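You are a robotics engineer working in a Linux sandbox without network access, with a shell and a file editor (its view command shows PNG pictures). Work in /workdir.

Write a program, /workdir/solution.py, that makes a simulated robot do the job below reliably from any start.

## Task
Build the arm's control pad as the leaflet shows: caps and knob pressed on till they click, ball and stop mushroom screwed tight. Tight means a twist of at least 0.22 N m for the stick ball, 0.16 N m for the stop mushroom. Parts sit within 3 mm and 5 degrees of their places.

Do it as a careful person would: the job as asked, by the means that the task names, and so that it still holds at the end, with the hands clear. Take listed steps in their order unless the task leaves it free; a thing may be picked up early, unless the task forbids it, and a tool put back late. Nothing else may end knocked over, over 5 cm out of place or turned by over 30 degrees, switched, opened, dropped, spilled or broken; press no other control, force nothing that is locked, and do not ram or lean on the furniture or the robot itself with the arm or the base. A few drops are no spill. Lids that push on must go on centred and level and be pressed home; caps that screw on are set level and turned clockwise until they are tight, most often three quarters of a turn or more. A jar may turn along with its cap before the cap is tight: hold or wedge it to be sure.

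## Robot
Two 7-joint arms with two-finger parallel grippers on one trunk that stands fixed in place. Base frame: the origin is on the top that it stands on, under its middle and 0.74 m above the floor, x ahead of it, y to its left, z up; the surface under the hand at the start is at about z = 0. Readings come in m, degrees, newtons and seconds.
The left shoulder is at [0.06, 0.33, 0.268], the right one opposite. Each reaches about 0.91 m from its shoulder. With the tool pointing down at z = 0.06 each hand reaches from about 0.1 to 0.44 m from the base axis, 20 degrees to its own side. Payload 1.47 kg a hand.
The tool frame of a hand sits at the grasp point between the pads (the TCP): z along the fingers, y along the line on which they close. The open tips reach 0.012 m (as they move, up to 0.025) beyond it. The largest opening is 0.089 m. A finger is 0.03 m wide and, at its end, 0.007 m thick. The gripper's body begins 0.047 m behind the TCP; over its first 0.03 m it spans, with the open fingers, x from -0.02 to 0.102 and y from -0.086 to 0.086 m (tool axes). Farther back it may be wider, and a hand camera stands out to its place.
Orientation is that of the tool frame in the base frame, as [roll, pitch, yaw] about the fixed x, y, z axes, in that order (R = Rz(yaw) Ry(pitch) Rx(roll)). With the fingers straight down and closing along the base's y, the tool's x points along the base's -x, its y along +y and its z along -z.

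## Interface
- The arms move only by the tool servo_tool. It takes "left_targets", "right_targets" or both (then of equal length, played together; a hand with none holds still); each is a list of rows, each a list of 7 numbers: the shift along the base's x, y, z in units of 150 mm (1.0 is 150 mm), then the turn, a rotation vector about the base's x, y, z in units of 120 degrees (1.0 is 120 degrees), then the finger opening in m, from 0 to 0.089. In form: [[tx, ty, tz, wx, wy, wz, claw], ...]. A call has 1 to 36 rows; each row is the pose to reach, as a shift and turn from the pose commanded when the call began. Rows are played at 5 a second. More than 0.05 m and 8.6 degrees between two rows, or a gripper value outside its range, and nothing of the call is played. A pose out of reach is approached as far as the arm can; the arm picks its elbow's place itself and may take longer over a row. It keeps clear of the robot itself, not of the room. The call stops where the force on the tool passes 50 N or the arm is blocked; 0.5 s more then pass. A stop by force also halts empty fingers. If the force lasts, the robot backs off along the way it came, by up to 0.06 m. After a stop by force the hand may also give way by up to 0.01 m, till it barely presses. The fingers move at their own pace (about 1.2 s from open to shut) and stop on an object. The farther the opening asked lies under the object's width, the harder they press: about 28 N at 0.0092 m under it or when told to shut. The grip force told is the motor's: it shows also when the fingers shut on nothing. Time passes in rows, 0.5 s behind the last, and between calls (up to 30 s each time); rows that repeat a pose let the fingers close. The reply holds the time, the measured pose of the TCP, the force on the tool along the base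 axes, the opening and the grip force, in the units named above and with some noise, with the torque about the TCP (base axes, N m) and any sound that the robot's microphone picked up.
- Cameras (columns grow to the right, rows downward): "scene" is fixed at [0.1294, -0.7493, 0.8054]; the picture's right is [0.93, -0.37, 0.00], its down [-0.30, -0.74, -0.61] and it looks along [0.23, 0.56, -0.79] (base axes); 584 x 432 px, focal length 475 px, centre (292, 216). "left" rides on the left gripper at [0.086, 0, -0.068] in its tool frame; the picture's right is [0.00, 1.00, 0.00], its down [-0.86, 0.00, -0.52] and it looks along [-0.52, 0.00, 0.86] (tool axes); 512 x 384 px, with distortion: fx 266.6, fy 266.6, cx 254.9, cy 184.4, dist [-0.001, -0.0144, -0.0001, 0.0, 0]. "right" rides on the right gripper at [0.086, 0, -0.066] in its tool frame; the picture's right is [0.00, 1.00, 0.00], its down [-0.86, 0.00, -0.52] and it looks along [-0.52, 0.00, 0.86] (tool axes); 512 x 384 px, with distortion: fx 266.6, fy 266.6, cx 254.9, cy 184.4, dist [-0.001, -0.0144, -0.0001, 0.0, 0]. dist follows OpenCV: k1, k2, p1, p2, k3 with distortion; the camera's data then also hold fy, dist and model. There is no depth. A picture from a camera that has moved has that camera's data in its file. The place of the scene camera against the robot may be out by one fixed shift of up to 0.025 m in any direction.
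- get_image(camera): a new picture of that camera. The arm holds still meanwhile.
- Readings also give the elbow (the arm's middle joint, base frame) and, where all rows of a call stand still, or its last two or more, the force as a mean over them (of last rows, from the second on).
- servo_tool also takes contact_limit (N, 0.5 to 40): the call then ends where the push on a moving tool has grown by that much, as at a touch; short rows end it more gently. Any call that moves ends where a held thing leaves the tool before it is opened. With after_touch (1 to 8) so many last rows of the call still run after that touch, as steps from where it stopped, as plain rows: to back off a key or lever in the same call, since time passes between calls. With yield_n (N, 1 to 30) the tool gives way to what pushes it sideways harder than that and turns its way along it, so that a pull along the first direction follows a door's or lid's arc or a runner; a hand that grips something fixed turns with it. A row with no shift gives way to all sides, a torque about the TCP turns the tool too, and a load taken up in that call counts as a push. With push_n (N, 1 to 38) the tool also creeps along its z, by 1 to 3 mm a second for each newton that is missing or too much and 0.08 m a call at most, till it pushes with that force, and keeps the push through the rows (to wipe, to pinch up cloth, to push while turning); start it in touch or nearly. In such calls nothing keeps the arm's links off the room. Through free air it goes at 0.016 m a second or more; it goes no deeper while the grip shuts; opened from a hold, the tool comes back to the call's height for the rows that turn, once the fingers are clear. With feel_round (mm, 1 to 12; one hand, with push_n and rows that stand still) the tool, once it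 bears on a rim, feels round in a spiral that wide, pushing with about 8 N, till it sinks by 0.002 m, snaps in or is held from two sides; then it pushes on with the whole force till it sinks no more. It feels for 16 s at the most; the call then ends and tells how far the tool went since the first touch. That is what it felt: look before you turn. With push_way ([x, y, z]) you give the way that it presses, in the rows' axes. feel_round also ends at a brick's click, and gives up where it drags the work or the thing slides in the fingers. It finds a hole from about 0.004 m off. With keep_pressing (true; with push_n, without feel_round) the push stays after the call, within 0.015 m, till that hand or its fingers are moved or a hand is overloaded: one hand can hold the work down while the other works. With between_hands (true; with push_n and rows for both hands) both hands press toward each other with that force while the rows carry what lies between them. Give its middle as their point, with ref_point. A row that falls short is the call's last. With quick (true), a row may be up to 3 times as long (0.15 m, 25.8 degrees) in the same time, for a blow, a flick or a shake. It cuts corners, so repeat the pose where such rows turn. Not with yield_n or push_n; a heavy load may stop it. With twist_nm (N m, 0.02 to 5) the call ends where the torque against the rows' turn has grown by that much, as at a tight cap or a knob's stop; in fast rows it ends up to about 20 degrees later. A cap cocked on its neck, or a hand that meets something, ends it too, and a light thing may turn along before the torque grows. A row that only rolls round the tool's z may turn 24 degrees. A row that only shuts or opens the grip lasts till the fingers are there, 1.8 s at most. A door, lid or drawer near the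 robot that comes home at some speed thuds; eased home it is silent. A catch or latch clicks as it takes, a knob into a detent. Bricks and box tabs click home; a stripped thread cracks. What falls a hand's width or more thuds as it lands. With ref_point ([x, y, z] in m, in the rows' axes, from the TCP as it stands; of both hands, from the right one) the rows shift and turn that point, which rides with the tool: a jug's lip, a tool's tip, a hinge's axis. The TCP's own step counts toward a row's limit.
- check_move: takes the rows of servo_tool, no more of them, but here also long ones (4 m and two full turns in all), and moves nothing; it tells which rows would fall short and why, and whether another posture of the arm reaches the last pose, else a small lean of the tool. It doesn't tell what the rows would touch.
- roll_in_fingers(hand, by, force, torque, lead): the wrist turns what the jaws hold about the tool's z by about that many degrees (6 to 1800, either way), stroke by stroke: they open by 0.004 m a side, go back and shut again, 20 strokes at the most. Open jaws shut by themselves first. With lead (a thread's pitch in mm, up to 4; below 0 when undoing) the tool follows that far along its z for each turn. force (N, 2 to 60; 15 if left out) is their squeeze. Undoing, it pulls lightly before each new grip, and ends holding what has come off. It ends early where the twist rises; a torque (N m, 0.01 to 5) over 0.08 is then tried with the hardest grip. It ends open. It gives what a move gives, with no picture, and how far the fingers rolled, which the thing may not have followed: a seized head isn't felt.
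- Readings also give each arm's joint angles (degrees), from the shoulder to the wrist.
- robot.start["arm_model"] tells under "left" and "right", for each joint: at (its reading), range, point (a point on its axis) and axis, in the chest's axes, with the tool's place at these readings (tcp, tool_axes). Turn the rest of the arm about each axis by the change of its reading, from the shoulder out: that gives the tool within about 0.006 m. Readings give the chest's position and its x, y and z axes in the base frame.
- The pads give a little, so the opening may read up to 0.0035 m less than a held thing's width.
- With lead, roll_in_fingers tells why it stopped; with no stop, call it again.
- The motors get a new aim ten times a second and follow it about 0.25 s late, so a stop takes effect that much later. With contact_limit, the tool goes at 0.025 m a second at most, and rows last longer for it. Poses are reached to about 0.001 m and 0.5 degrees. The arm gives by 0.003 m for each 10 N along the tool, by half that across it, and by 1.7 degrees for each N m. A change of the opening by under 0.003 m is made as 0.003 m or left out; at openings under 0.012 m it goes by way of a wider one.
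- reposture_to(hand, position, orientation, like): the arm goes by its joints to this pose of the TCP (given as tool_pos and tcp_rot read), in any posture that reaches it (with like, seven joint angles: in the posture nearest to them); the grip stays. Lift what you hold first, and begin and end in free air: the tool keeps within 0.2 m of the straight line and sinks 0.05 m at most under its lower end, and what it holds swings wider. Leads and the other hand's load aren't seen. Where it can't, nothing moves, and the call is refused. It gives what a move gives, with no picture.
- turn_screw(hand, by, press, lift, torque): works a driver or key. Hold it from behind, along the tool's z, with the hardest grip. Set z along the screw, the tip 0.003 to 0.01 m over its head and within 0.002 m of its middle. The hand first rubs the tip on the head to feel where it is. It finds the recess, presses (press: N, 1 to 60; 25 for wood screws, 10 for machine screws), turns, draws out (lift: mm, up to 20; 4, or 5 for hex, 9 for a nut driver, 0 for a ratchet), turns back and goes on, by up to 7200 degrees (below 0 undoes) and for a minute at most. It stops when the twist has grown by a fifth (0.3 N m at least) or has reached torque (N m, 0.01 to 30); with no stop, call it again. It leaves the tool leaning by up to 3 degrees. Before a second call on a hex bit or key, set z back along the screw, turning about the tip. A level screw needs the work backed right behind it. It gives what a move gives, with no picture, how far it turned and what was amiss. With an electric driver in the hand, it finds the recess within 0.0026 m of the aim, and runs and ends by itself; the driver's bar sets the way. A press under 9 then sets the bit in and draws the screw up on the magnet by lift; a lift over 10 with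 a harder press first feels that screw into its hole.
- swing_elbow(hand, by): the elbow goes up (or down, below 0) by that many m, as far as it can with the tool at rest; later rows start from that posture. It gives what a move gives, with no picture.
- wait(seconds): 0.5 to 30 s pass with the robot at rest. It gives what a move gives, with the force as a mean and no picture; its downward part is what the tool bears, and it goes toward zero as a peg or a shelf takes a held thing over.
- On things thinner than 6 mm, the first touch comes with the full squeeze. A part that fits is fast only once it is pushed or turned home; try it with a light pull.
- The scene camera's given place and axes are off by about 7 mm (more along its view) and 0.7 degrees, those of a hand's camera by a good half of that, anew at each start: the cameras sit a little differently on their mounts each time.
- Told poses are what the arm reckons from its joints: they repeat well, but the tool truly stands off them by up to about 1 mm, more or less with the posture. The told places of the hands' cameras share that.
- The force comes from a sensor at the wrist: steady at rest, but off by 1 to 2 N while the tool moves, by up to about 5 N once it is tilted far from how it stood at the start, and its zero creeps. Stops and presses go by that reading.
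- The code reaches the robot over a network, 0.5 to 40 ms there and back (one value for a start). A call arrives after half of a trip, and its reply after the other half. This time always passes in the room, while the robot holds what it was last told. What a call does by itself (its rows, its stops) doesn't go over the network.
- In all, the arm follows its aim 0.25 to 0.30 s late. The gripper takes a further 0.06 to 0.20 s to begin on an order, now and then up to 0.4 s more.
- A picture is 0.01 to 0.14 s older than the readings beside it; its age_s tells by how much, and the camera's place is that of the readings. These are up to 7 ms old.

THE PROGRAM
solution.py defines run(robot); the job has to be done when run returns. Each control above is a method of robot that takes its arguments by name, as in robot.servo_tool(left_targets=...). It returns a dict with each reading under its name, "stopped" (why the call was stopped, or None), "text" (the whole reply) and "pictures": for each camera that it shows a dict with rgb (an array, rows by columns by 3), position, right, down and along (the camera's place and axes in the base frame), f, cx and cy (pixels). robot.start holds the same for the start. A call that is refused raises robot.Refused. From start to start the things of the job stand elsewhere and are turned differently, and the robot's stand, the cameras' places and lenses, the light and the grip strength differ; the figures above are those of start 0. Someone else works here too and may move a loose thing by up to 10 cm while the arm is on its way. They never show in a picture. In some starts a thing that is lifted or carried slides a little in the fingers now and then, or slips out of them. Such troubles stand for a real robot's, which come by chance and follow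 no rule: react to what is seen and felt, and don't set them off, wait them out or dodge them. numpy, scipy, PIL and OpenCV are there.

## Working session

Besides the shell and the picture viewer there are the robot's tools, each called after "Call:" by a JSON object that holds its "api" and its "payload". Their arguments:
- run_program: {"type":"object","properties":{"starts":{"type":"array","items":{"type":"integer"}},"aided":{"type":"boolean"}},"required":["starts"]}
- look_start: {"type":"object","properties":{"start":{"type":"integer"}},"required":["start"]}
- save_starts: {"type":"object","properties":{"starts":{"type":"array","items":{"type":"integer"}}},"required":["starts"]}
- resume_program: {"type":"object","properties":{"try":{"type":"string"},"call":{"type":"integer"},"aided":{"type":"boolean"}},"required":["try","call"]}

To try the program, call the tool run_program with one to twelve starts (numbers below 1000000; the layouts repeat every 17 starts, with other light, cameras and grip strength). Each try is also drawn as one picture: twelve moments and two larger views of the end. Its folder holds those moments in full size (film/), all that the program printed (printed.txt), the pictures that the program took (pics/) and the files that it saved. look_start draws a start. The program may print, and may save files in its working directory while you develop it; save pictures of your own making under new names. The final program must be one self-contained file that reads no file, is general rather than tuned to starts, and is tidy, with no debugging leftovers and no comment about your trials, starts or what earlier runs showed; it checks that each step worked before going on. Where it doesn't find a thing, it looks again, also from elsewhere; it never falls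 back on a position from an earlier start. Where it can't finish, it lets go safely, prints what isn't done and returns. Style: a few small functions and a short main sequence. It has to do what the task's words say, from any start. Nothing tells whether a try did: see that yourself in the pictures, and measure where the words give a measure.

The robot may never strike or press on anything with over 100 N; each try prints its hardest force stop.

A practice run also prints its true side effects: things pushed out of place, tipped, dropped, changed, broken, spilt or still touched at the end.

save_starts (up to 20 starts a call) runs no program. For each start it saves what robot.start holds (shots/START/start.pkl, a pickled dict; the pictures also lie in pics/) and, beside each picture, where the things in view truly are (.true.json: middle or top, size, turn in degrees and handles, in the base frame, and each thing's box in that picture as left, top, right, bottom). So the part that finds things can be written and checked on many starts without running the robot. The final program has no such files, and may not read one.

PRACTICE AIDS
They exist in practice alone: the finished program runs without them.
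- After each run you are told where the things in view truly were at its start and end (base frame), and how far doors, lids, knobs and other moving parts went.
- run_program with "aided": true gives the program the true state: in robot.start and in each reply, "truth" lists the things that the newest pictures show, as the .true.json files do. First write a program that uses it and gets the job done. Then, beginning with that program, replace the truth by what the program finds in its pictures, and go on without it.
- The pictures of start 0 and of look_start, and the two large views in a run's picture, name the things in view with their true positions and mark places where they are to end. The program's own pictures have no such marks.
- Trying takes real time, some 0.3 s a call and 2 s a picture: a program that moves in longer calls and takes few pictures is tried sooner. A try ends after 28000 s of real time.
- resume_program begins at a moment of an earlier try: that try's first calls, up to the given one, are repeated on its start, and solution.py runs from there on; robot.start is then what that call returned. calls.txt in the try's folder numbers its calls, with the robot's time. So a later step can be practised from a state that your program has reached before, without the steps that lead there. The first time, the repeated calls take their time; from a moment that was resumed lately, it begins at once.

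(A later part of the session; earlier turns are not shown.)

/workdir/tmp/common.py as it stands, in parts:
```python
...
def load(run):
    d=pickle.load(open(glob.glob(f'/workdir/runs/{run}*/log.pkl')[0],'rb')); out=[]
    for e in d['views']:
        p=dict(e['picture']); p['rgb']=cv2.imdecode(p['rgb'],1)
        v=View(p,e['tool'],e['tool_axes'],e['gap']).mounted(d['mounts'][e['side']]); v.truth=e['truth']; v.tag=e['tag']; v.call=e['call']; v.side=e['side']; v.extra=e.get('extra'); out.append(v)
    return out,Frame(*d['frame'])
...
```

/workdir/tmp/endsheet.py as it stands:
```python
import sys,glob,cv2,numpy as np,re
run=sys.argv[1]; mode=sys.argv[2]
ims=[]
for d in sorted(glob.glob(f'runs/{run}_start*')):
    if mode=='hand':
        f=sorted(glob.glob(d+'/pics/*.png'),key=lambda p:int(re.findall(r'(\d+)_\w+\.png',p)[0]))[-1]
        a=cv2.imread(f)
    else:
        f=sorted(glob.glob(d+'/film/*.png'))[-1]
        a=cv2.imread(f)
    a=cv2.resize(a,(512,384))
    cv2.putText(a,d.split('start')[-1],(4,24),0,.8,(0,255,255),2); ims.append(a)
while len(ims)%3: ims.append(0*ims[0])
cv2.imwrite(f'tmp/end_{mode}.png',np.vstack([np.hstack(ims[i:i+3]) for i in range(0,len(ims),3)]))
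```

Call:
{"api": "run_program", "payload": {"starts": [6006,6007,6008,6009,6010,6011,6012,6013,6014,6015,6016,6017]}}

```text
start 6006: the program ran to its end; ended at 899 s after 538 calls; force stops 0; side effects: none; picture: runs/053_start6006/film.png
truly, at the start (base frame, m): pad console middle [0.316, 0.163, 0.04], turned -134.0 degrees; button ring middle [0.357, 0.015, 0.006], turned -178.0 degrees; button ring middle [0.173, 0.303, 0.006], turned -51.0 degrees; button ring middle [0.516, 0.464, 0.006], turned 114.0 degrees; button ring middle [0.475, 0.133, 0.006], turned -3.0 degrees; dust disc middle [0.281, 0.397, 0.006], turned 60.0 degrees; stick sleeve middle [0.175, -0.083, 0.011], turned -137.0 degrees; stop collar middle [0.097, 0.166, 0.006], turned 140.0 degrees; button cap middle [0.24, 0.276, 0.01], turned -70.0 degrees; button cap middle [0.185, 0.204, 0.01], turned 62.0 degrees; button cap middle [0.125, 0.032, 0.01], turned 170.0 degrees; button cap middle [0.068, 0.081, 0.01], turned 166.0 degrees; button cap middle [0.531, 0.283, 0.01], turned -61.0 degrees; stick ball middle [0.222, -0.06, 0.016], turned -146.0 degrees; stop mushroom middle [0.304, -0.053, 0.014], turned -34.0 degrees; speed knob middle [0.525, 0.349, 0.01], turned -79.0 degrees
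truly, at the end (base frame, m): pad console middle [0.316, 0.163, 0.04], turned -134.0 degrees; button ring middle [0.297, 0.113, 0.042], turned -124.0 degrees; button ring middle [0.29, 0.188, 0.042], turned 2.0 degrees; button ring middle [0.255, 0.153, 0.042], turned 152.0 degrees; button ring middle [0.22, 0.117, 0.042], turned 95.0 degrees; button ring middle [0.332, 0.148, 0.042], turned 59.0 degrees; dust disc middle [0.36, 0.239, 0.042], turned -92.0 degrees; stick sleeve middle [0.359, 0.24, 0.059], turned -131.0 degrees; stop collar middle [0.264, 0.058, 0.042], turned -95.0 degrees; button cap middle [0.29, 0.189, 0.055], turned 0.0 degrees; button cap middle [0.255, 0.153, 0.055], turned 150.0 degrees; button cap middle [0.22, 0.117, 0.055], turned -156.0 degrees; button cap middle [0.332, 0.148, 0.055], turned 150.0 degrees; button cap middle [0.297, 0.112, 0.055], turned -7.0 degrees; stick ball middle [0.36, 0.239, 0.085], turned 107.0 degrees; stop mushroom middle [0.263, 0.058, 0.063], turned -117.0 degrees
Trying again: the purple cap is not where it was seen.
Trying again: the mushroom is no longer in the fingers.
The control pad is built.

start 6007: the program ran to its end; ended at 927 s after 575 calls; force stops 0; side effects: none; picture: runs/053_start6007/film.png
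truly, at the start (base frame, m): pad console middle [0.348, 0.111, 0.04], turned -135.0 degrees; button ring middle [0.497, 0.444, 0.006], turned 77.0 degrees; button ring middle [0.413, 0.466, 0.006], turned -122.0 degrees; button ring middle [0.464, 0.297, 0.006], turned -25.0 degrees; button ring middle [0.65, 0.243, 0.006], turned -31.0 degrees; dust disc middle [0.533, 0.213, 0.006], turned 39.0 degrees; stick sleeve middle [0.124, 0.105, 0.011], turned -83.0 degrees; stop collar middle [0.192, -0.03, 0.006], turned -43.0 degrees; button cap middle [0.294, 0.234, 0.01], turned 93.0 degrees; button cap middle [0.174, -0.189, 0.01], turned 142.0 degrees; button cap middle [0.209, 0.207, 0.01], turned 52.0 degrees; button cap middle [0.377, -0.042, 0.01], turned 56.0 degrees; button cap middle [0.505, 0.089, 0.01], turned 114.0 degrees; stick ball middle [0.113, 0.022, 0.016], turned 148.0 degrees; stop mushroom middle [0.039, -0.146, 0.014], turned 109.0 degrees; leaflet middle [0.595, -0.048, 0.133], turned -136.0 degrees
truly, at the end (base frame, m): pad console middle [0.347, 0.112, 0.04], turned -135.0 degrees; button ring middle [0.287, 0.101, 0.042], turned -54.0 degrees; button ring middle [0.322, 0.137, 0.042], turned 110.0 degrees; button ring middle [0.328, 0.06, 0.042], turned -138.0 degrees; button ring middle [0.364, 0.096, 0.042], turned 25.0 degrees; button ring middle [0.252, 0.065, 0.042], turned 23.0 degrees; dust disc middle [0.391, 0.187, 0.042], turned -103.0 degrees; stick sleeve middle [0.391, 0.187, 0.059], turned -143.0 degrees; stop collar middle [0.295, 0.006, 0.042], turned 113.0 degrees; button cap middle [0.322, 0.137, 0.055], turned 21.0 degrees; button cap middle [0.287, 0.101, 0.055], turned 1.0 degrees; button cap middle [0.251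, 0.065, 0.055], turned 134.0 degrees; button cap middle [0.363, 0.096, 0.055], turned -96.0 degrees; button cap middle [0.328, 0.06, 0.055], turned 179.0 degrees; stick ball middle [0.391, 0.188, 0.085], turned -44.0 degrees; stop mushroom middle [0.294, 0.006, 0.063], turned -111.0 degrees
Trying again: the ring is not where it was seen.
Trying again: the ring is not where it was seen.
Trying again: the white cap has moved in the fingers.
Trying again: the amber cap does not go onto the DROP post.
The control pad is built.

start 6008: the program ran to its end; ended at 808 s after 505 calls; force stops 0; side effects: none; picture: runs/053_start6008/film.png
truly, at the start (base frame, m): pad console middle [0.34, -0.221, 0.04], turned -88.0 degrees; button ring middle [0.552, -0.514, 0.006], turned 4.0 degrees; button ring middle [0.153, 0.077, 0.006], turned 173.0 degrees; button ring middle [0.173, -0.216, 0.006], turned 14.0 degrees; button ring middle [0.276, 0.054, 0.006], turned -101.0 degrees; button ring middle [0.481, -0.062, 0.006], turned -179.0 degrees; dust disc middle [0.287, 0.134, 0.006], turned 52.0 degrees; stop collar middle [0.206, -0.394, 0.006], turned -59.0 degrees; button cap middle [0.211, -0.153, 0.01], turned 29.0 degrees; button cap middle [0.374, -0.569, 0.01], turned -64.0 degrees; button cap middle [0.497, -0.236, 0.01], turned 138.0 degrees; button cap middle [0.313, -0.571, 0.01], turned 102.0 degrees; button cap middle [0.45, 0.021, 0.01], turned 13.0 degrees; stick ball middle [0.29, -0.432, 0.016], turned 83.0 degrees; stop mushroom middle [0.484, -0.382, 0.014], turned 64.0 degrees; speed knob middle [0.498, -0.118, 0.01], turned -42.0 degrees
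truly, at the end (base frame, m): pad console middle [0.34, -0.221, 0.04], turned -88.0 degrees; button ring middle [0.306, -0.322, 0.042], turned 96.0 degrees; button ring middle [0.304, -0.222, 0.042], turned -173.0 degrees; button ring middle [0.364, -0.271, 0.042], turned 55.0 degrees; button ring middle [0.305, -0.272, 0.042], turned -70.0 degrees; button ring middle [0.362, -0.221, 0.042], turned -49.0 degrees; dust disc middle [0.316, -0.137, 0.042], turned -100.0 degrees; stick sleeve middle [0.316, -0.137, 0.059], turned -122.0 degrees; stop collar middle [0.379, -0.333, 0.042], turned 65.0 degrees; button cap middle [0.304, -0.222, 0.055], turned -40.0 degrees; button cap middle [0.305, -0.272, 0.055], turned 65.0 degrees; button cap middle [0.307, -0.322, 0.055], turned 137.0 degrees; button cap middle [0.362, -0.221, 0.055], turned -133.0 degrees; button cap middle [0.363, -0.271, 0.055], turned 63.0 degrees; stick ball middle [0.316, -0.137, 0.085], turned 12.0 degrees; stop mushroom middle [0.379, -0.332, 0.063], turned -161.0 degrees
Trying again: the ring is not where it was seen.
The control pad is built.

start 6009: the program ran to its end; ended at 826 s after 487 calls; force stops 0; side effects: none; picture: runs/053_start6009/film.png
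truly, at the start (base frame, m): pad console middle [0.354, -0.201, 0.04], turned -91.0 degrees; button ring middle [0.083, -0.246, 0.006], turned 40.0 degrees; button ring middle [0.315, 0.055, 0.006], turned -5.0 degrees; button ring middle [0.444, 0.158, 0.006], turned -86.0 degrees; button ring middle [0.484, -0.029, 0.006], turned -127.0 degrees; button ring middle [0.478, 0.098, 0.006], turned -84.0 degrees; dust disc middle [0.145, 0.038, 0.006], turned -83.0 degrees; stick sleeve middle [0.52, -0.397, 0.011], turned 91.0 degrees; stop collar middle [0.496, -0.222, 0.006], turned 1.0 degrees; button cap middle [0.101, -0.1, 0.01], turned 124.0 degrees; button cap middle [0.432, -0.598, 0.01], turned -153.0 degrees; button cap middle [0.083, 0.052, 0.01], turned 88.0 degrees; button cap middle [0.223, -0.104, 0.01], turned -3.0 degrees; stick ball middle [0.393, -0.438, 0.016], turned -107.0 degrees; stop mushroom middle [0.291, -0.528, 0.014], turned -178.0 degrees; speed knob middle [0.421, 0.024, 0.01], turned 132.0 degrees
truly, at the end (base frame, m): pad console middle [0.354, -0.201, 0.04], turned -91.0 degrees; button ring middle [0.317, -0.3, 0.042], turned 54.0 degrees; button ring middle [0.376, -0.251, 0.042], turned 28.0 degrees; button ring middle [0.318, -0.25, 0.042], turned -48.0 degrees; button ring middle [0.376, -0.201, 0.042], turned -94.0 degrees; button ring middle [0.319, -0.2, 0.042], turned -41.0 degrees; dust disc middle [0.333, -0.116, 0.042], turned 129.0 degrees; stick sleeve middle [0.334, -0.115, 0.059], turned 27.0 degrees; stop collar middle [0.389, -0.313, 0.042], turned 45.0 degrees; button cap middle [0.318, -0.2, 0.055], turned 143.0 degrees; button cap middle [0.318, -0.25, 0.055], turned -28.0 degrees; button cap middle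 [0.317, -0.3, 0.055], turned 93.0 degrees; button cap middle [0.376, -0.201, 0.055], turned -169.0 degrees; button cap middle [0.376, -0.251, 0.055], turned 52.0 degrees; stick ball middle [0.333, -0.115, 0.085], turned 146.0 degrees; stop mushroom middle [0.389, -0.313, 0.063], turned -48.0 degrees
Trying again: the knob is not where it was seen.
The control pad is built.

start 6010: the program ran to its end; ended at 827 s after 491 calls; force stops 0; side effects: none; picture: runs/053_start6010/film.png
truly, at the start (base frame, m): pad console middle [0.36, -0.2, 0.04], turned -90.0 degrees; button ring middle [0.184, -0.288, 0.006], turned -118.0 degrees; button ring middle [0.181, -0.199, 0.006], turned -39.0 degrees; button ring middle [0.209, 0.023, 0.006], turned -147.0 degrees; button ring middle [0.494, -0.261, 0.006], turned 65.0 degrees; button ring middle [0.369, 0.057, 0.006], turned 158.0 degrees; dust disc middle [0.442, 0.009, 0.006], turned 144.0 degrees; stick sleeve middle [0.331, -0.506, 0.011], turned -134.0 degrees; stop collar middle [0.393, -0.422, 0.006], turned 135.0 degrees; button cap middle [0.091, -0.039, 0.01], turned -87.0 degrees; button cap middle [0.311, -0.4, 0.01], turned 82.0 degrees; button cap middle [0.277, 0.163, 0.01], turned -23.0 degrees; button cap middle [0.286, -0.469, 0.01], turned -87.0 degrees; button cap middle [0.149, -0.041, 0.01], turned -70.0 degrees; stick ball middle [0.485, -0.184, 0.016], turned 29.0 degrees; stop mushroom middle [0.211, -0.448, 0.014], turned -20.0 degrees
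truly, at the end (base frame, m): pad console middle [0.36, -0.2, 0.04], turned -90.0 degrees; button ring middle [0.324, -0.25, 0.042], turned -68.0 degrees; button ring middle [0.382, -0.25, 0.042], turned 4.0 degrees; button ring middle [0.324, -0.2, 0.042], turned -123.0 degrees; button ring middle [0.382, -0.2, 0.042], turned 106.0 degrees; button ring middle [0.324, -0.3, 0.042], turned -163.0 degrees; dust disc middle [0.338, -0.116, 0.042], turned 16.0 degrees; stick sleeve middle [0.338, -0.116, 0.059], turned 161.0 degrees; stop collar middle [0.396, -0.312, 0.042], turned -100.0 degrees; button cap middle [0.324, -0.2, 0.055], turned -76.0 degrees; button cap middle [0.324, -0.25, 0.055], turned -132.0 degrees; button cap middle [0.324, -0.3, 0.055], turned 13.0 degrees; button cap middle [0.382, -0.2, 0.055], turned 47.0 degrees; button cap middle [0.382, -0.25, 0.055], turned -3.0 degrees; stick ball middle [0.338, -0.115, 0.085], turned -87.0 degrees; stop mushroom middle [0.396, -0.312, 0.063], turned 111.0 degrees
Trying again: the white cap is not where it was seen.
The control pad is built.

start 6011: the program ran to its end; ended at 883 s after 528 calls; force stops 0; side effects: none; picture: runs/053_start6011/film.png
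truly, at the start (base frame, m): pad console middle [0.354, -0.229, 0.04], turned -93.0 degrees; button ring middle [0.583, -0.489, 0.006], turned 68.0 degrees; button ring middle [0.513, -0.13, 0.006], turned -49.0 degrees; button ring middle [0.474, 0.062, 0.006], turned 144.0 degrees; button ring middle [0.503, -0.325, 0.006], turned -10.0 degrees; button ring middle [0.312, -0.012, 0.006], turned -68.0 degrees; stick sleeve middle [0.48, -0.438, 0.011], turned -159.0 degrees; stop collar middle [0.107, -0.438, 0.006], turned -63.0 degrees; button cap middle [0.225, -0.194, 0.01], turned 97.0 degrees; button cap middle [0.23, -0.493, 0.01], turned 29.0 degrees; button cap middle [0.145, -0.283, 0.01], turned 35.0 degrees; button cap middle [0.174, -0.196, 0.01], turned 165.0 degrees; stick ball middle [0.407, -0.452, 0.016], turned 74.0 degrees; stop mushroom middle [0.317, -0.445, 0.014], turned 3.0 degrees; speed knob middle [0.556, 0.114, 0.01], turned 133.0 degrees; leaflet middle [0.664, -0.224, 0.133], turned -94.0 degrees
truly, at the end (base frame, m): pad console middle [0.353, -0.229, 0.04], turned -93.0 degrees; button ring middle [0.317, -0.226, 0.042], turned -108.0 degrees; button ring middle [0.375, -0.23, 0.042], turned -6.0 degrees; button ring middle [0.312, -0.326, 0.042], turned -171.0 degrees; button ring middle [0.373, -0.279, 0.042], turned 26.0 degrees; button ring middle [0.315, -0.276, 0.042], turned -33.0 degrees; dust disc middle [0.336, -0.143, 0.042], turned -116.0 degrees; stick sleeve middle [0.336, -0.143, 0.059], turned 122.0 degrees; stop collar middle [0.383, -0.343, 0.042], turned 91.0 degrees; button cap middle [0.317, -0.227, 0.055], turned 34.0 degrees; button cap middle [0.315, -0.276, 0.055], turned 160.0 degrees; button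 cap middle [0.312, -0.326, 0.055], turned 89.0 degrees; button cap middle [0.375, -0.23, 0.055], turned -154.0 degrees; button cap middle [0.372, -0.28, 0.055], turned 156.0 degrees; stick ball middle [0.336, -0.142, 0.085], turned -29.0 degrees; stop mushroom middle [0.383, -0.342, 0.063], turned 164.0 degrees
Trying again: the knob is not where it was seen.
Trying again: the mushroom is no longer in the fingers.
The control pad is built.

start 6012: the program ran to its end; ended at 1417 s after 838 calls; force stops 0; side effects: none; picture: runs/053_start6012/film.png
truly, at the start (base frame, m): pad console middle [0.346, -0.211, 0.04], turned -92.0 degrees; button ring middle [0.495, -0.293, 0.006], turned 97.0 degrees; button ring middle [0.321, -0.016, 0.006], turned -155.0 degrees; button ring middle [0.479, -0.079, 0.006], turned 163.0 degrees; button ring middle [0.194, -0.15, 0.006], turned 78.0 degrees; button ring middle [0.372, 0.082, 0.006], turned -14.0 degrees; dust disc middle [0.314, 0.161, 0.006], turned -114.0 degrees; button cap middle [0.177, 0.125, 0.01], turned -83.0 degrees; button cap middle [0.065, -0.249, 0.01], turned 172.0 degrees; button cap middle [0.578, -0.426, 0.01], turned 162.0 degrees; button cap middle [0.223, 0.025, 0.01], turned -176.0 degrees; stick ball middle [0.318, -0.466, 0.016], turned 88.0 degrees; stop mushroom middle [0.436, -0.423, 0.014], turned -127.0 degrees; speed knob middle [0.148, -0.094, 0.01], turned 156.0 degrees; leaflet middle [0.651, -0.16, 0.133], turned -84.0 degrees; small spool middle [0.74, 0.16, 0.527], turned -90.0 degrees
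truly, at the end (base frame, m): pad console middle [0.346, -0.211, 0.04], turned -92.0 degrees; button ring middle [0.308, -0.259, 0.042], turned -150.0 degrees; button ring middle [0.366, -0.261, 0.042], turned -137.0 degrees; button ring middle [0.368, -0.212, 0.042], turned 80.0 degrees; button ring middle [0.31, -0.209, 0.042], turned 113.0 degrees; button ring middle [0.306, -0.31, 0.042], turned 20.0 degrees; dust disc middle [0.327, -0.125, 0.042], turned 91.0 degrees; stop collar middle [0.378, -0.324, 0.042], turned -138.0 degrees; button cap middle [0.31, -0.21, 0.055], turned -71.0 degrees; button cap middle [0.308, -0.26, 0.055], turned 171.0 degrees; button cap middle [0.306, -0.31, 0.055], turned 174.0 degrees; button cap middle [0.368, -0.212, 0.055], turned 0.0 degrees; button cap middle [0.366, -0.262, 0.055], turned -153.0 degrees; stick ball middle [0.327, -0.125, 0.085], turned -30.0 degrees; stop mushroom middle [0.378, -0.324, 0.063], turned -50.0 degrees; speed knob middle [0.4, -0.151, 0.05], turned -7.0 degrees
Trying again: no blue cap stands on the table.
Trying again: the right hand was stopped on its way up (stopped in row 2 (right hand): the arm was blocked (arm near the robot's body); the commanded pose is now the measured one).
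Trying again: the right hand was stopped on its way up (stopped in row 2 (right hand): the arm was blocked (arm near the robot's body); the commanded pose is now the measured one).
The control pad is built.

start 6013: the program ran to its end; ended at 825 s after 497 calls; force stops 0; side effects: none; picture: runs/053_start6013/film.png
truly, at the start (base frame, m): pad console middle [0.325, 0.17, 0.04], turned -135.0 degrees; button ring middle [0.28, 0.307, 0.006], turned 51.0 degrees; button ring middle [0.709, 0.24, 0.006], turned -45.0 degrees; button ring middle [0.422, 0.369, 0.006], turned 47.0 degrees; button ring middle [0.329, 0.38, 0.006], turned -180.0 degrees; dust disc middle [0.567, 0.427, 0.006], turned -133.0 degrees; stick sleeve middle [0.431, 0.096, 0.011], turned 95.0 degrees; stop collar middle [0.157, -0.175, 0.006], turned 171.0 degrees; button cap middle [0.377, 0.018, 0.01], turned 95.0 degrees; button cap middle [0.091, 0.104, 0.01], turned -13.0 degrees; button cap middle [0.482, 0.119, 0.01], turned -35.0 degrees; button cap middle [0.212, 0.362, 0.01], turned -16.0 degrees; button cap middle [0.52, 0.336, 0.01], turned 6.0 degrees; stick ball middle [0.283, -0.055, 0.016], turned 106.0 degrees; stop mushroom middle [0.167, 0.281, 0.014], turned 153.0 degrees; speed knob middle [0.257, 0.409, 0.01], turned -146.0 degrees
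truly, at the end (base frame, m): pad console middle [0.325, 0.17, 0.04], turned -135.0 degrees; button ring middle [0.265, 0.16, 0.042], turned -90.0 degrees; button ring middle [0.341, 0.155, 0.042], turned -18.0 degrees; button ring middle [0.229, 0.124, 0.042], turned -41.0 degrees; button ring middle [0.3, 0.196, 0.042], turned 88.0 degrees; button ring middle [0.306, 0.12, 0.042], turned -145.0 degrees; dust disc middle [0.37, 0.246, 0.042], turned 81.0 degrees; stick sleeve middle [0.37, 0.246, 0.059], turned -27.0 degrees; stop collar middle [0.271, 0.065, 0.042], turned -63.0 degrees; button cap middle [0.3, 0.195, 0.055], turned 135.0 degrees; button cap middle [0.264, 0.16, 0.055], turned 105.0 degrees; button cap middle [0.229, 0.125, 0.055], turned -92.0 degrees; button cap middle [0.341, 0.154, 0.055], turned 16.0 degrees; button cap middle [0.305, 0.119, 0.055], turned 51.0 degrees; stick ball middle [0.37, 0.246, 0.085], turned 25.0 degrees; stop mushroom middle [0.272, 0.065, 0.063], turned -132.0 degrees
The control pad is built.

start 6014: the program ran to its end; ended at 817 s after 496 calls; force stops 0; side effects: none; picture: runs/053_start6014/film.png
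truly, at the start (base frame, m): pad console middle [0.309, 0.176, 0.04], turned -136.0 degrees; button ring middle [0.237, -0.109, 0.006], turned 80.0 degrees; button ring middle [0.221, 0.381, 0.006], turned 123.0 degrees; button ring middle [0.672, 0.25, 0.006], turned -154.0 degrees; button ring middle [0.264, 0.329, 0.006], turned -126.0 degrees; button ring middle [0.428, 0.345, 0.006], turned -39.0 degrees; dust disc middle [0.327, 0.396, 0.006], turned -14.0 degrees; stick sleeve middle [0.334, -0.01, 0.011], turned 55.0 degrees; stop collar middle [0.411, 0.028, 0.006], turned 133.0 degrees; button cap middle [0.52, 0.312, 0.01], turned 34.0 degrees; button cap middle [0.289, -0.053, 0.01], turned 29.0 degrees; button cap middle [0.244, 0.443, 0.01], turned -109.0 degrees; button cap middle [0.11, -0.022, 0.01], turned 165.0 degrees; button cap middle [0.513, 0.126, 0.01], turned -35.0 degrees; stick ball middle [0.077, 0.17, 0.016], turned -87.0 degrees; stop mushroom middle [0.159, 0.059, 0.014], turned 40.0 degrees
truly, at the end (base frame, m): pad console middle [0.309, 0.176, 0.04], turned -136.0 degrees; button ring middle [0.248, 0.168, 0.042], turned -157.0 degrees; button ring middle [0.285, 0.202, 0.042], turned 148.0 degrees; button ring middle [0.212, 0.133, 0.042], turned 168.0 degrees; button ring middle [0.288, 0.125, 0.042], turned -76.0 degrees; button ring middle [0.325, 0.16, 0.042], turned 1.0 degrees; dust disc middle [0.355, 0.251, 0.042], turned -159.0 degrees; stick sleeve middle [0.355, 0.25, 0.059], turned -28.0 degrees; stop collar middle [0.253, 0.072, 0.042], turned 67.0 degrees; button cap middle [0.284, 0.202, 0.055], turned 80.0 degrees; button cap middle [0.248, 0.167, 0.055], turned 163.0 degrees; button cap middle [0.212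, 0.133, 0.055], turned -96.0 degrees; button cap middle [0.324, 0.16, 0.055], turned -62.0 degrees; button cap middle [0.288, 0.126, 0.055], turned -96.0 degrees; stick ball middle [0.355, 0.251, 0.085], turned -175.0 degrees; stop mushroom middle [0.253, 0.073, 0.063], turned 40.0 degrees
The control pad is built.

start 6015: the program ran to its end; ended at 791 s after 476 calls; force stops 0; side effects: none; picture: runs/053_start6015/film.png
truly, at the start (base frame, m): pad console middle [0.336, 0.094, 0.04], turned -135.0 degrees; button ring middle [0.249, 0.284, 0.006], turned 149.0 degrees; button ring middle [0.448, 0.016, 0.006], turned 142.0 degrees; button ring middle [0.325, -0.108, 0.006], turned 136.0 degrees; button ring middle [0.544, 0.33, 0.006], turned 173.0 degrees; dust disc middle [0.589, 0.226, 0.006], turned -82.0 degrees; stick sleeve middle [0.19, -0.062, 0.011], turned -86.0 degrees; stop collar middle [0.277, -0.225, 0.006], turned 177.0 degrees; button cap middle [0.19, 0.179, 0.01], turned 26.0 degrees; button cap middle [0.12, -0.025, 0.01], turned 168.0 degrees; button cap middle [0.386, -0.022, 0.01], turned -61.0 degrees; button cap middle [0.084, -0.111, 0.01], turned -24.0 degrees; button cap middle [0.349, 0.296, 0.01], turned 46.0 degrees; stick ball middle [0.084, -0.216, 0.016], turned 69.0 degrees; speed knob middle [0.389, 0.363, 0.01], turned 58.0 degrees; leaflet middle [0.573, -0.07, 0.133], turned -131.0 degrees
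truly, at the end (base frame, m): pad console middle [0.336, 0.094, 0.04], turned -135.0 degrees; button ring middle [0.31, 0.119, 0.042], turned 88.0 degrees; button ring middle [0.276, 0.083, 0.042], turned -151.0 degrees; button ring middle [0.352, 0.078, 0.042], turned -84.0 degrees; button ring middle [0.317, 0.043, 0.042], turned -90.0 degrees; button ring middle [0.241, 0.048, 0.042], turned -142.0 degrees; dust disc middle [0.381, 0.17, 0.042], turned 158.0 degrees; stick sleeve middle [0.38, 0.169, 0.059], turned -135.0 degrees; stop collar middle [0.283, -0.011, 0.042], turned -69.0 degrees; button cap middle [0.31, 0.119, 0.055], turned 118.0 degrees; button cap middle [0.275, 0.083, 0.055], turned -117.0 degrees; button cap middle [0.24, 0.048, 0.055], turned 31.0 degrees; button cap middle [0.352, 0.078, 0.055], turned 119.0 degrees; button cap middle [0.317, 0.043, 0.055], turned 97.0 degrees; stick ball middle [0.38, 0.17, 0.085], turned -163.0 degrees; stop mushroom middle [0.283, -0.011, 0.063], turned -141.0 degrees
The control pad is built.

start 6016: the program ran to its end; ended at 918 s after 539 calls; force stops 0; side effects: none; picture: runs/053_start6016/film.png
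truly, at the start (base frame, m): pad console middle [0.36, -0.2, 0.04], turned -90.0 degrees; button ring middle [0.281, -0.461, 0.006], turned 166.0 degrees; button ring middle [0.174, 0.105, 0.006], turned -93.0 degrees; button ring middle [0.437, -0.513, 0.006], turned 86.0 degrees; button ring middle [0.326, -0.007, 0.006], turned 103.0 degrees; dust disc middle [0.228, -0.024, 0.006], turned -98.0 degrees; stick sleeve middle [0.243, -0.107, 0.011], turned 176.0 degrees; stop collar middle [0.228, -0.289, 0.006], turned 13.0 degrees; button cap middle [0.358, 0.164, 0.01], turned -16.0 degrees; button cap middle [0.522, -0.487, 0.01], turned 98.0 degrees; button cap middle [0.489, -0.204, 0.01], turned -70.0 degrees; button cap middle [0.143, -0.066, 0.01], turned -39.0 degrees; stop mushroom middle [0.36, -0.407, 0.014], turned 107.0 degrees; speed knob middle [0.454, 0.025, 0.01], turned -76.0 degrees; leaflet middle [0.648, -0.104, 0.133], turned -88.0 degrees; power bank middle [0.67, -0.72, 0.008], turned -76.0 degrees
truly, at the end (base frame, m): pad console middle [0.36, -0.2, 0.04], turned -90.0 degrees; button ring middle [0.323, -0.25, 0.042], turned -78.0 degrees; button ring middle [0.324, -0.2, 0.042], turned -168.0 degrees; button ring middle [0.324, -0.3, 0.042], turned -159.0 degrees; button ring middle [0.382, -0.2, 0.042], turned 103.0 degrees; dust disc middle [0.338, -0.116, 0.042], turned 113.0 degrees; stick sleeve middle [0.337, -0.116, 0.059], turned -94.0 degrees; stop collar middle [0.396, -0.312, 0.042], turned 92.0 degrees; button cap middle [0.324, -0.2, 0.055], turned 15.0 degrees; button cap middle [0.323, -0.25, 0.055], turned -153.0 degrees; button cap middle [0.323, -0.3, 0.055], turned -6.0 degrees; button cap middle [0.382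, -0.2, 0.055], turned 10.0 degrees; button cap middle [0.381, -0.25, 0.055], turned -42.0 degrees; stick ball middle [0.338, -0.115, 0.085], turned 102.0 degrees; stop mushroom middle [0.395, -0.312, 0.063], turned -135.0 degrees; speed knob middle [0.412, -0.138, 0.05], turned 152.0 degrees
Trying again: the ring is not where it was seen.
Trying again: the ring is not where it was seen.
The control pad is built.

start 6017: the program ran to its end; ended at 915 s after 535 calls; force stops 0; side effects: none; picture: runs/053_start6017/film.png
truly, at the start (base frame, m): pad console middle [0.292, -0.063, 0.04], turned -46.0 degrees; button ring middle [0.536, -0.096, 0.006], turned 50.0 degrees; button ring middle [0.215, -0.187, 0.006], turned -85.0 degrees; button ring middle [0.097, -0.054, 0.006], turned -72.0 degrees; button ring middle [0.167, -0.269, 0.006], turned 33.0 degrees; button ring middle [-0.092, 0.132, 0.006], turned 51.0 degrees; dust disc middle [0.24, 0.185, 0.006], turned 42.0 degrees; stick sleeve middle [0.112, 0.013, 0.011], turned 67.0 degrees; stop collar middle [0.47, -0.23, 0.006], turned -120.0 degrees; button cap middle [0.058, 0.077, 0.01], turned 18.0 degrees; button cap middle [0.331, -0.29, 0.01], turned 110.0 degrees; button cap middle [0.362, 0.042, 0.01], turned 124.0 degrees; button cap middle [0.483, -0.141, 0.01], turned 117.0 degrees; button cap middle [0.161, -0.146, 0.01], turned 119.0 degrees; stick ball middle [0.451, -0.026, 0.016], turned -53.0 degrees; stop mushroom middle [0.046, -0.173, 0.014], turned 16.0 degrees
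truly, at the end (base frame, m): pad console middle [0.292, -0.063, 0.04], turned -46.0 degrees; button ring middle [0.301, -0.124, 0.042], turned -173.0 degrees; button ring middle [0.342, -0.084, 0.042], turned -4.0 degrees; button ring middle [0.307, -0.048, 0.042], turned 133.0 degrees; button ring middle [0.335, -0.16, 0.042], turned 79.0 degrees; dust disc middle [0.217, -0.017, 0.042], turned -85.0 degrees; stick sleeve middle [0.218, -0.018, 0.059], turned -58.0 degrees; stop collar middle [0.395, -0.12, 0.042], turned 0.0 degrees; button cap middle [0.301, -0.124, 0.055], turned -124.0 degrees; button cap middle [0.335, -0.161, 0.055], turned -152.0 degrees; button cap middle [0.308, -0.048, 0.055], turned -83.0 degrees; button cap middle [0.343, -0.084, 0.055], turned -172.0 degrees; stick ball middle [0.218, -0.017, 0.085], turned -137.0 degrees; stop mushroom middle [0.396, -0.119, 0.063], turned 66.0 degrees; speed knob middle [0.287, 0.017, 0.05], turned 134.0 degrees
Trying again: the ring is not where it was seen.
Trying again: the ring is not where it was seen.
The control pad is built.
```

```bash
cd /workdir; export OMP_NUM_THREADS=1; python3 tmp/endsheet.py 053 hand; ls runs/053_start6012; cat runs/053_start6012/printed.txt; head -c 1500 runs/053_start6012/calls.txt; grep -n -i "blocked\|leant" runs/053_*/calls.txt | cut -c1-250
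```

```text
calls.txt
film
film.png
pics
printed.txt
solution.py
Trying again: no blue cap stands on the table.
Trying again: the right hand was stopped on its way up (stopped in row 2 (right hand): the arm was blocked (arm near the robot's body); the commanded pose is now the measured one).
Trying again: the right hand was stopped on its way up (stopped in row 2 (right hand): the arm was blocked (arm near the robot's body); the commanded pose is now the measured one).
The control pad is built.
1 0.0 s get_image
2 3.2 s reposture_to
3 5.3 s reposture_to
4 7.6 s reposture_to
5 9.8 s reposture_to
6 9.9 s get_image
7 15.7 s reposture_to
8 15.7 s get_image
9 16.9 s reposture_to
10 16.9 s get_image
11 19.4 s reposture_to
12 19.4 s get_image
13 20.5 s reposture_to
14 20.5 s get_image
15 23.1 s reposture_to
16 23.1 s get_image
17 24.2 s reposture_to
18 24.2 s get_image
19 26.8 s reposture_to
20 26.8 s get_image
21 27.9 s reposture_to
22 27.9 s get_image
23 36.0 s reposture_to
24 37.5 s servo_tool
25 37.5 s get_image
26 39.0 s servo_tool
27 39.0 s get_image
28 42.2 s servo_tool
29 43.8 s servo_tool
30 45.1 s servo_tool
31 47.3 s reposture_to
32 47.3 s get_image
33 48.6 s servo_tool
34 49.5 s servo_tool
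35 50.5 s servo_tool
36 51.5 s servo_tool
37 52.4 s servo_tool
38 53.4 s servo_tool
39 54.3 s servo_tool
40 55.7 s servo_tool
41 56.8 s servo_tool
42 57.6 s reposture_to
43 57.6 s get_image
44 59.7 s reposture_to
45 61.1 s servo_tool
46 61.1 s get_image
47 62.9 s servo_tool
48 62.9 s get_image
49 65.8 s servo_tool
50 67.5 s servo_tool
51 68.9 s servo_tool
52 70.7 s reposture_to
53 70.7 s get_image
54 72.0 s servo_tool
55 72.9 s servo_tool
56 73.9 s servo_tool
57 74.8 s servo_tool
58 75.8 s servo_tool
59 76.8 s servo_tool
60 77.7 s servo_tool
61 78.7 s servo_tool
62 79.8 s servo_tool
63 81.0 s servo_tool
64 81.8 s reposture_to
65 81.8 s get_image
66 84.3 s reposture_to
67 85.7 s servo_tool
68 85.7 s get_image
69 87.5 s servo_tool
70 87.5 s get_image
71 90.5 s servo_tool
72 92.
```

View /workdir/tmp/end_hand.png

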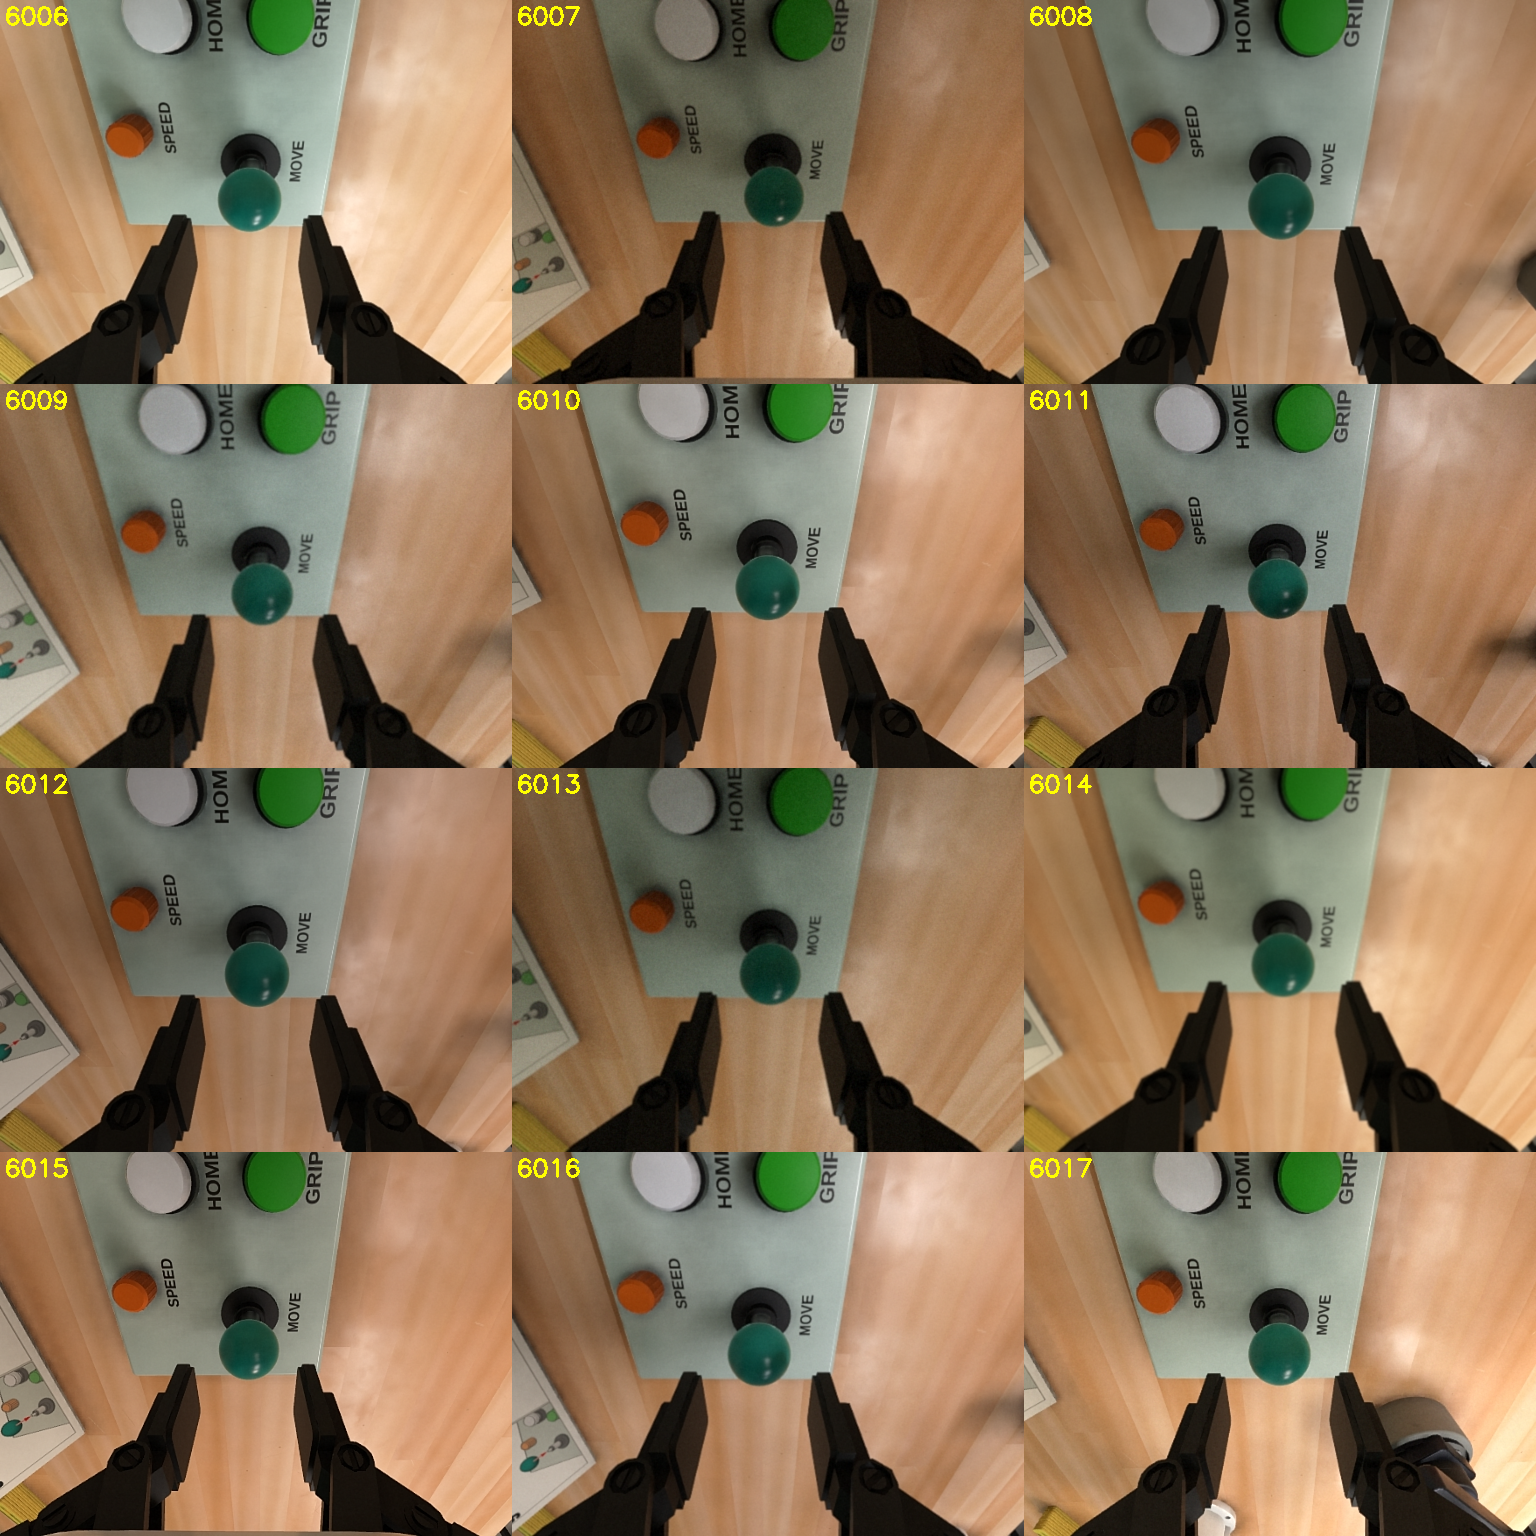

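```bash
cd /workdir; export OMP_NUM_THREADS=1; cat tmp/endsheet.py; python3 tmp/endsheet.py 053 scene; ls runs/053_start6012/pics | grep -c png; ls runs/053_start6012/pics | grep png | tr '\n' ' ' | cut -c1-3000; cat runs/053_start6012/pics/$(ls runs/053_start6012/pics | grep json | sed -n 30p)
```

```text
import sys,glob,cv2,numpy as np,re
run=sys.argv[1]; mode=sys.argv[2]
ims=[]
for d in sorted(glob.glob(f'runs/{run}_start*')):
    if mode=='hand':
        f=sorted(glob.glob(d+'/pics/*.png'),key=lambda p:int(re.findall(r'(\d+)_\w+\.png',p)[0]))[-1]
        a=cv2.imread(f)
    else:
        f=sorted(glob.glob(d+'/film/*.png'))[-1]
        a=cv2.imread(f)
    a=cv2.resize(a,(512,384))
    cv2.putText(a,d.split('start')[-1],(4,24),0,.8,(0,255,255),2); ims.append(a)
while len(ims)%3: ims.append(0*ims[0])
cv2.imwrite(f'tmp/end_{mode}.png',np.vstack([np.hstack(ims[i:i+3]) for i in range(0,len(ims),3)]))
208
000_left.png 000_right.png 000_scene.png 001_scene.png 007_right.png 010_right.png 012_right.png 014_right.png 016_right.png 019_right.png 021_right.png 023_right.png 025_right.png 029_right.png 031_right.png 038_right.png 051_right.png 054_right.png 057_right.png 063_right.png 077_right.png 081_right.png 083_right.png 089_right.png 103_right.png 107_right.png 109_right.png 115_right.png 128_right.png 131_right.png 134_right.png 141_right.png 153_right.png 158_right.png 160_right.png 166_right.png 180_right.png 183_right.png 185_right.png 191_right.png 205_right.png 210_right.png 212_right.png 217_right.png 231_right.png 236_right.png 238_right.png 245_right.png 258_right.png 262_right.png 264_right.png 267_right.png 269_right.png 271_right.png 275_right.png 279_right.png 281_right.png 287_right.png 289_right.png 292_right.png 297_right.png 302_right.png 305_right.png 312_right.png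 314_right.png 316_right.png 321_left.png 323_left.png 329_left.png 332_left.png 334_left.png 337_left.png 339_left.png 345_right.png 347_right.png 349_right.png 351_right.png 353_right.png 357_right.png 359_right.png 362_right.png 366_right.png 368_right.png 370_right.png 376_right.png 379_right.png 384_right.png 386_right.png 391_right.png 393_right.png 398_right.png 401_right.png 406_right.png 409_right.png 412_right.png 422_left.png 427_left.png 430_left.png 432_left.png 435_left.png 437_left.png 442_right.png 444_right.png 446_right.png 448_right.png 451_right.png 456_right.png 458_right.png 461_right.png 463_right.png 465_right.png 467_right.png 471_right.png 473_right.png 475_right.png 477_right.png 480_right.png 482_right.png 484_right.png 486_right.png 499_right.png 501_right.png 503_right.png 505_right.png 509_right.png 511_right.png 513_right.png 515_right.png 525_right.png 527_right.png 529_right.png 532_right.png 535_right.png 537_right.png 539_right.png 541_right.png 554_right.png 556_right.png 558_right.png 560_right.png 563_right.png 565_right.png 567_right.png 569_right.png 580_right.png 582_right.png 584_right.png 586_right.png 589_right.png 591_right.png 593_right.png 595_right.png 606_right.png 608_right.png 610_right.png 612_right.png 615_right.png 617_right.png 619_right.png 621_right.png 633_right.png 635_right.png 637_right.png 639_right.png 642_right.png 644_right.png 646_right.png 648_right.png 662_right.png 669_right.png 671_right.png 673_right.png 675_right.png 679_right.png 681_right.png 683_right.png 685_right.png 688_right.png 690_right.png 696_right.png 709_right.png 713_right.png 715_right.png 721_right.png 746_right.png 750_right.png 752_right.png 758_right.png 766_right.png 768_right.png 774_right.png 786_right.png 789_right.png 791_right.png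 796_right.png 815_right.png 819_right.png 821_right.png 826_right.png 839_right.png 843_right.png 845_right.png 851_right.png 865_right.png 869_right.png 871_right.png 877_right.png 898_right.png 
{"position": [0.424, 0.1501, 0.2083], "right": [0.7985, -0.602, -0.0006], "down": [-0.515, -0.6835, 0.5174], "along": [-0.3119, -0.4129, -0.8557], "f": 266.6, "cx": 254.9, "cy": 184.4, "fy": 266.6, "dist": [-0.001, -0.0144, -0.0001, 0.0, 0], "model": "radial", "age_s": 0.035}
```

View /workdir/tmp/end_scene.png

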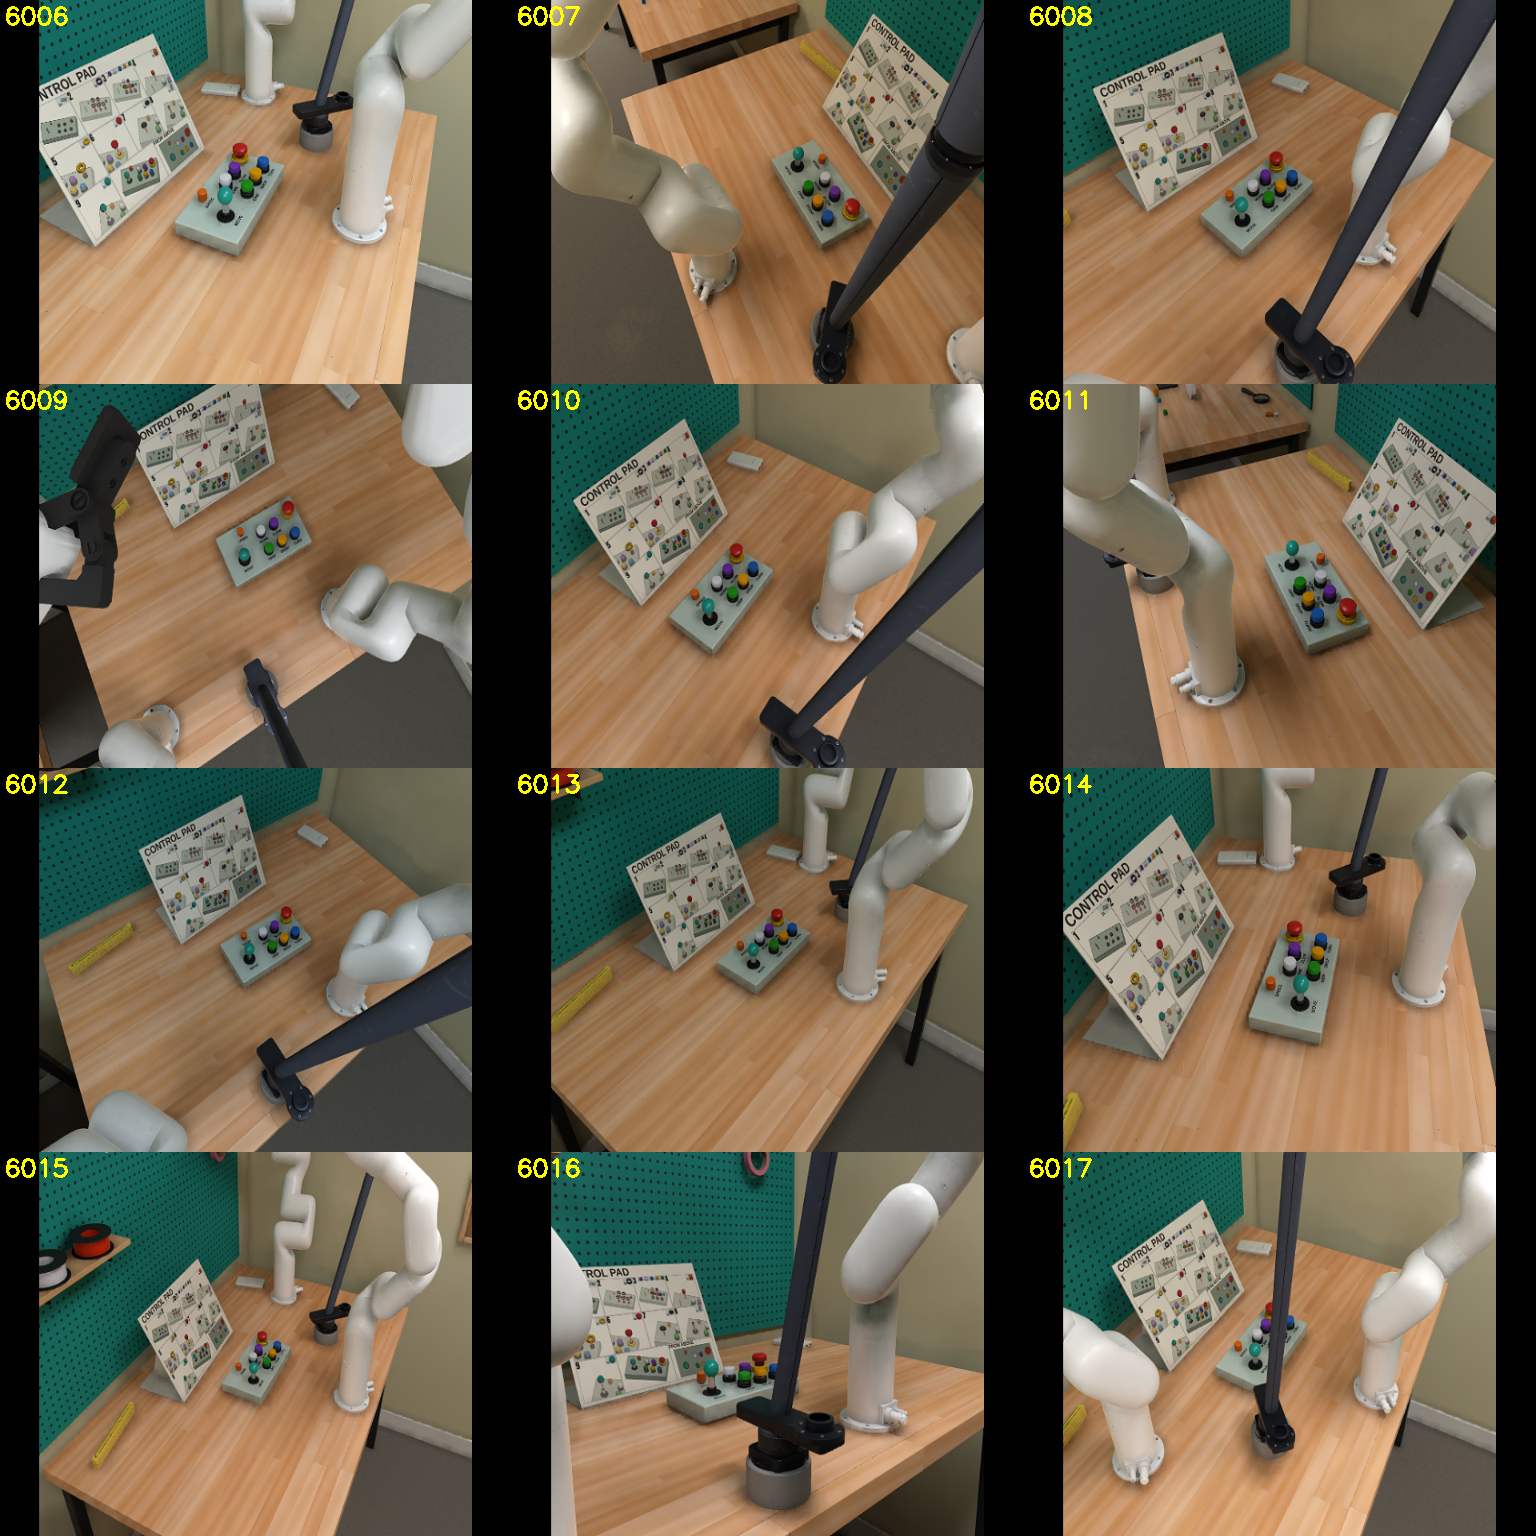

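```bash
cd /workdir; export OMP_NUM_THREADS=1; cat > tmp/t81.py <<'E'
import sys,glob,cv2,numpy as np,json
d=sys.argv[1]; ims=[]
for n in eval(sys.argv[2]):
    f=glob.glob(f'runs/{d}/pics/{n:03d}_*.png')[0]; a=cv2.imread(f); j=json.load(open(f.replace('.png','.json')))
    cv2.putText(a,f"{n} {np.round(np.array(j['position'])*1000).astype(int)}",(4,24),0,.7,(0,255,255),2); ims.append(cv2.resize(a,(400,300),interpolation=cv2.INTER_AREA))
while len(ims)%4: ims.append(0*ims[0])
cv2.imwrite('tmp/a.png',np.vstack([np.hstack(ims[i:i+4]) for i in range(0,len(ims),4)]))
E
python3 tmp/t81.py 053_start6012 "[442,451,463,475,482,486,499,511,525,537,554,565,580,591,606,617,633,644,662,671,681,688,690,696]"
```

```text
(no output)
```

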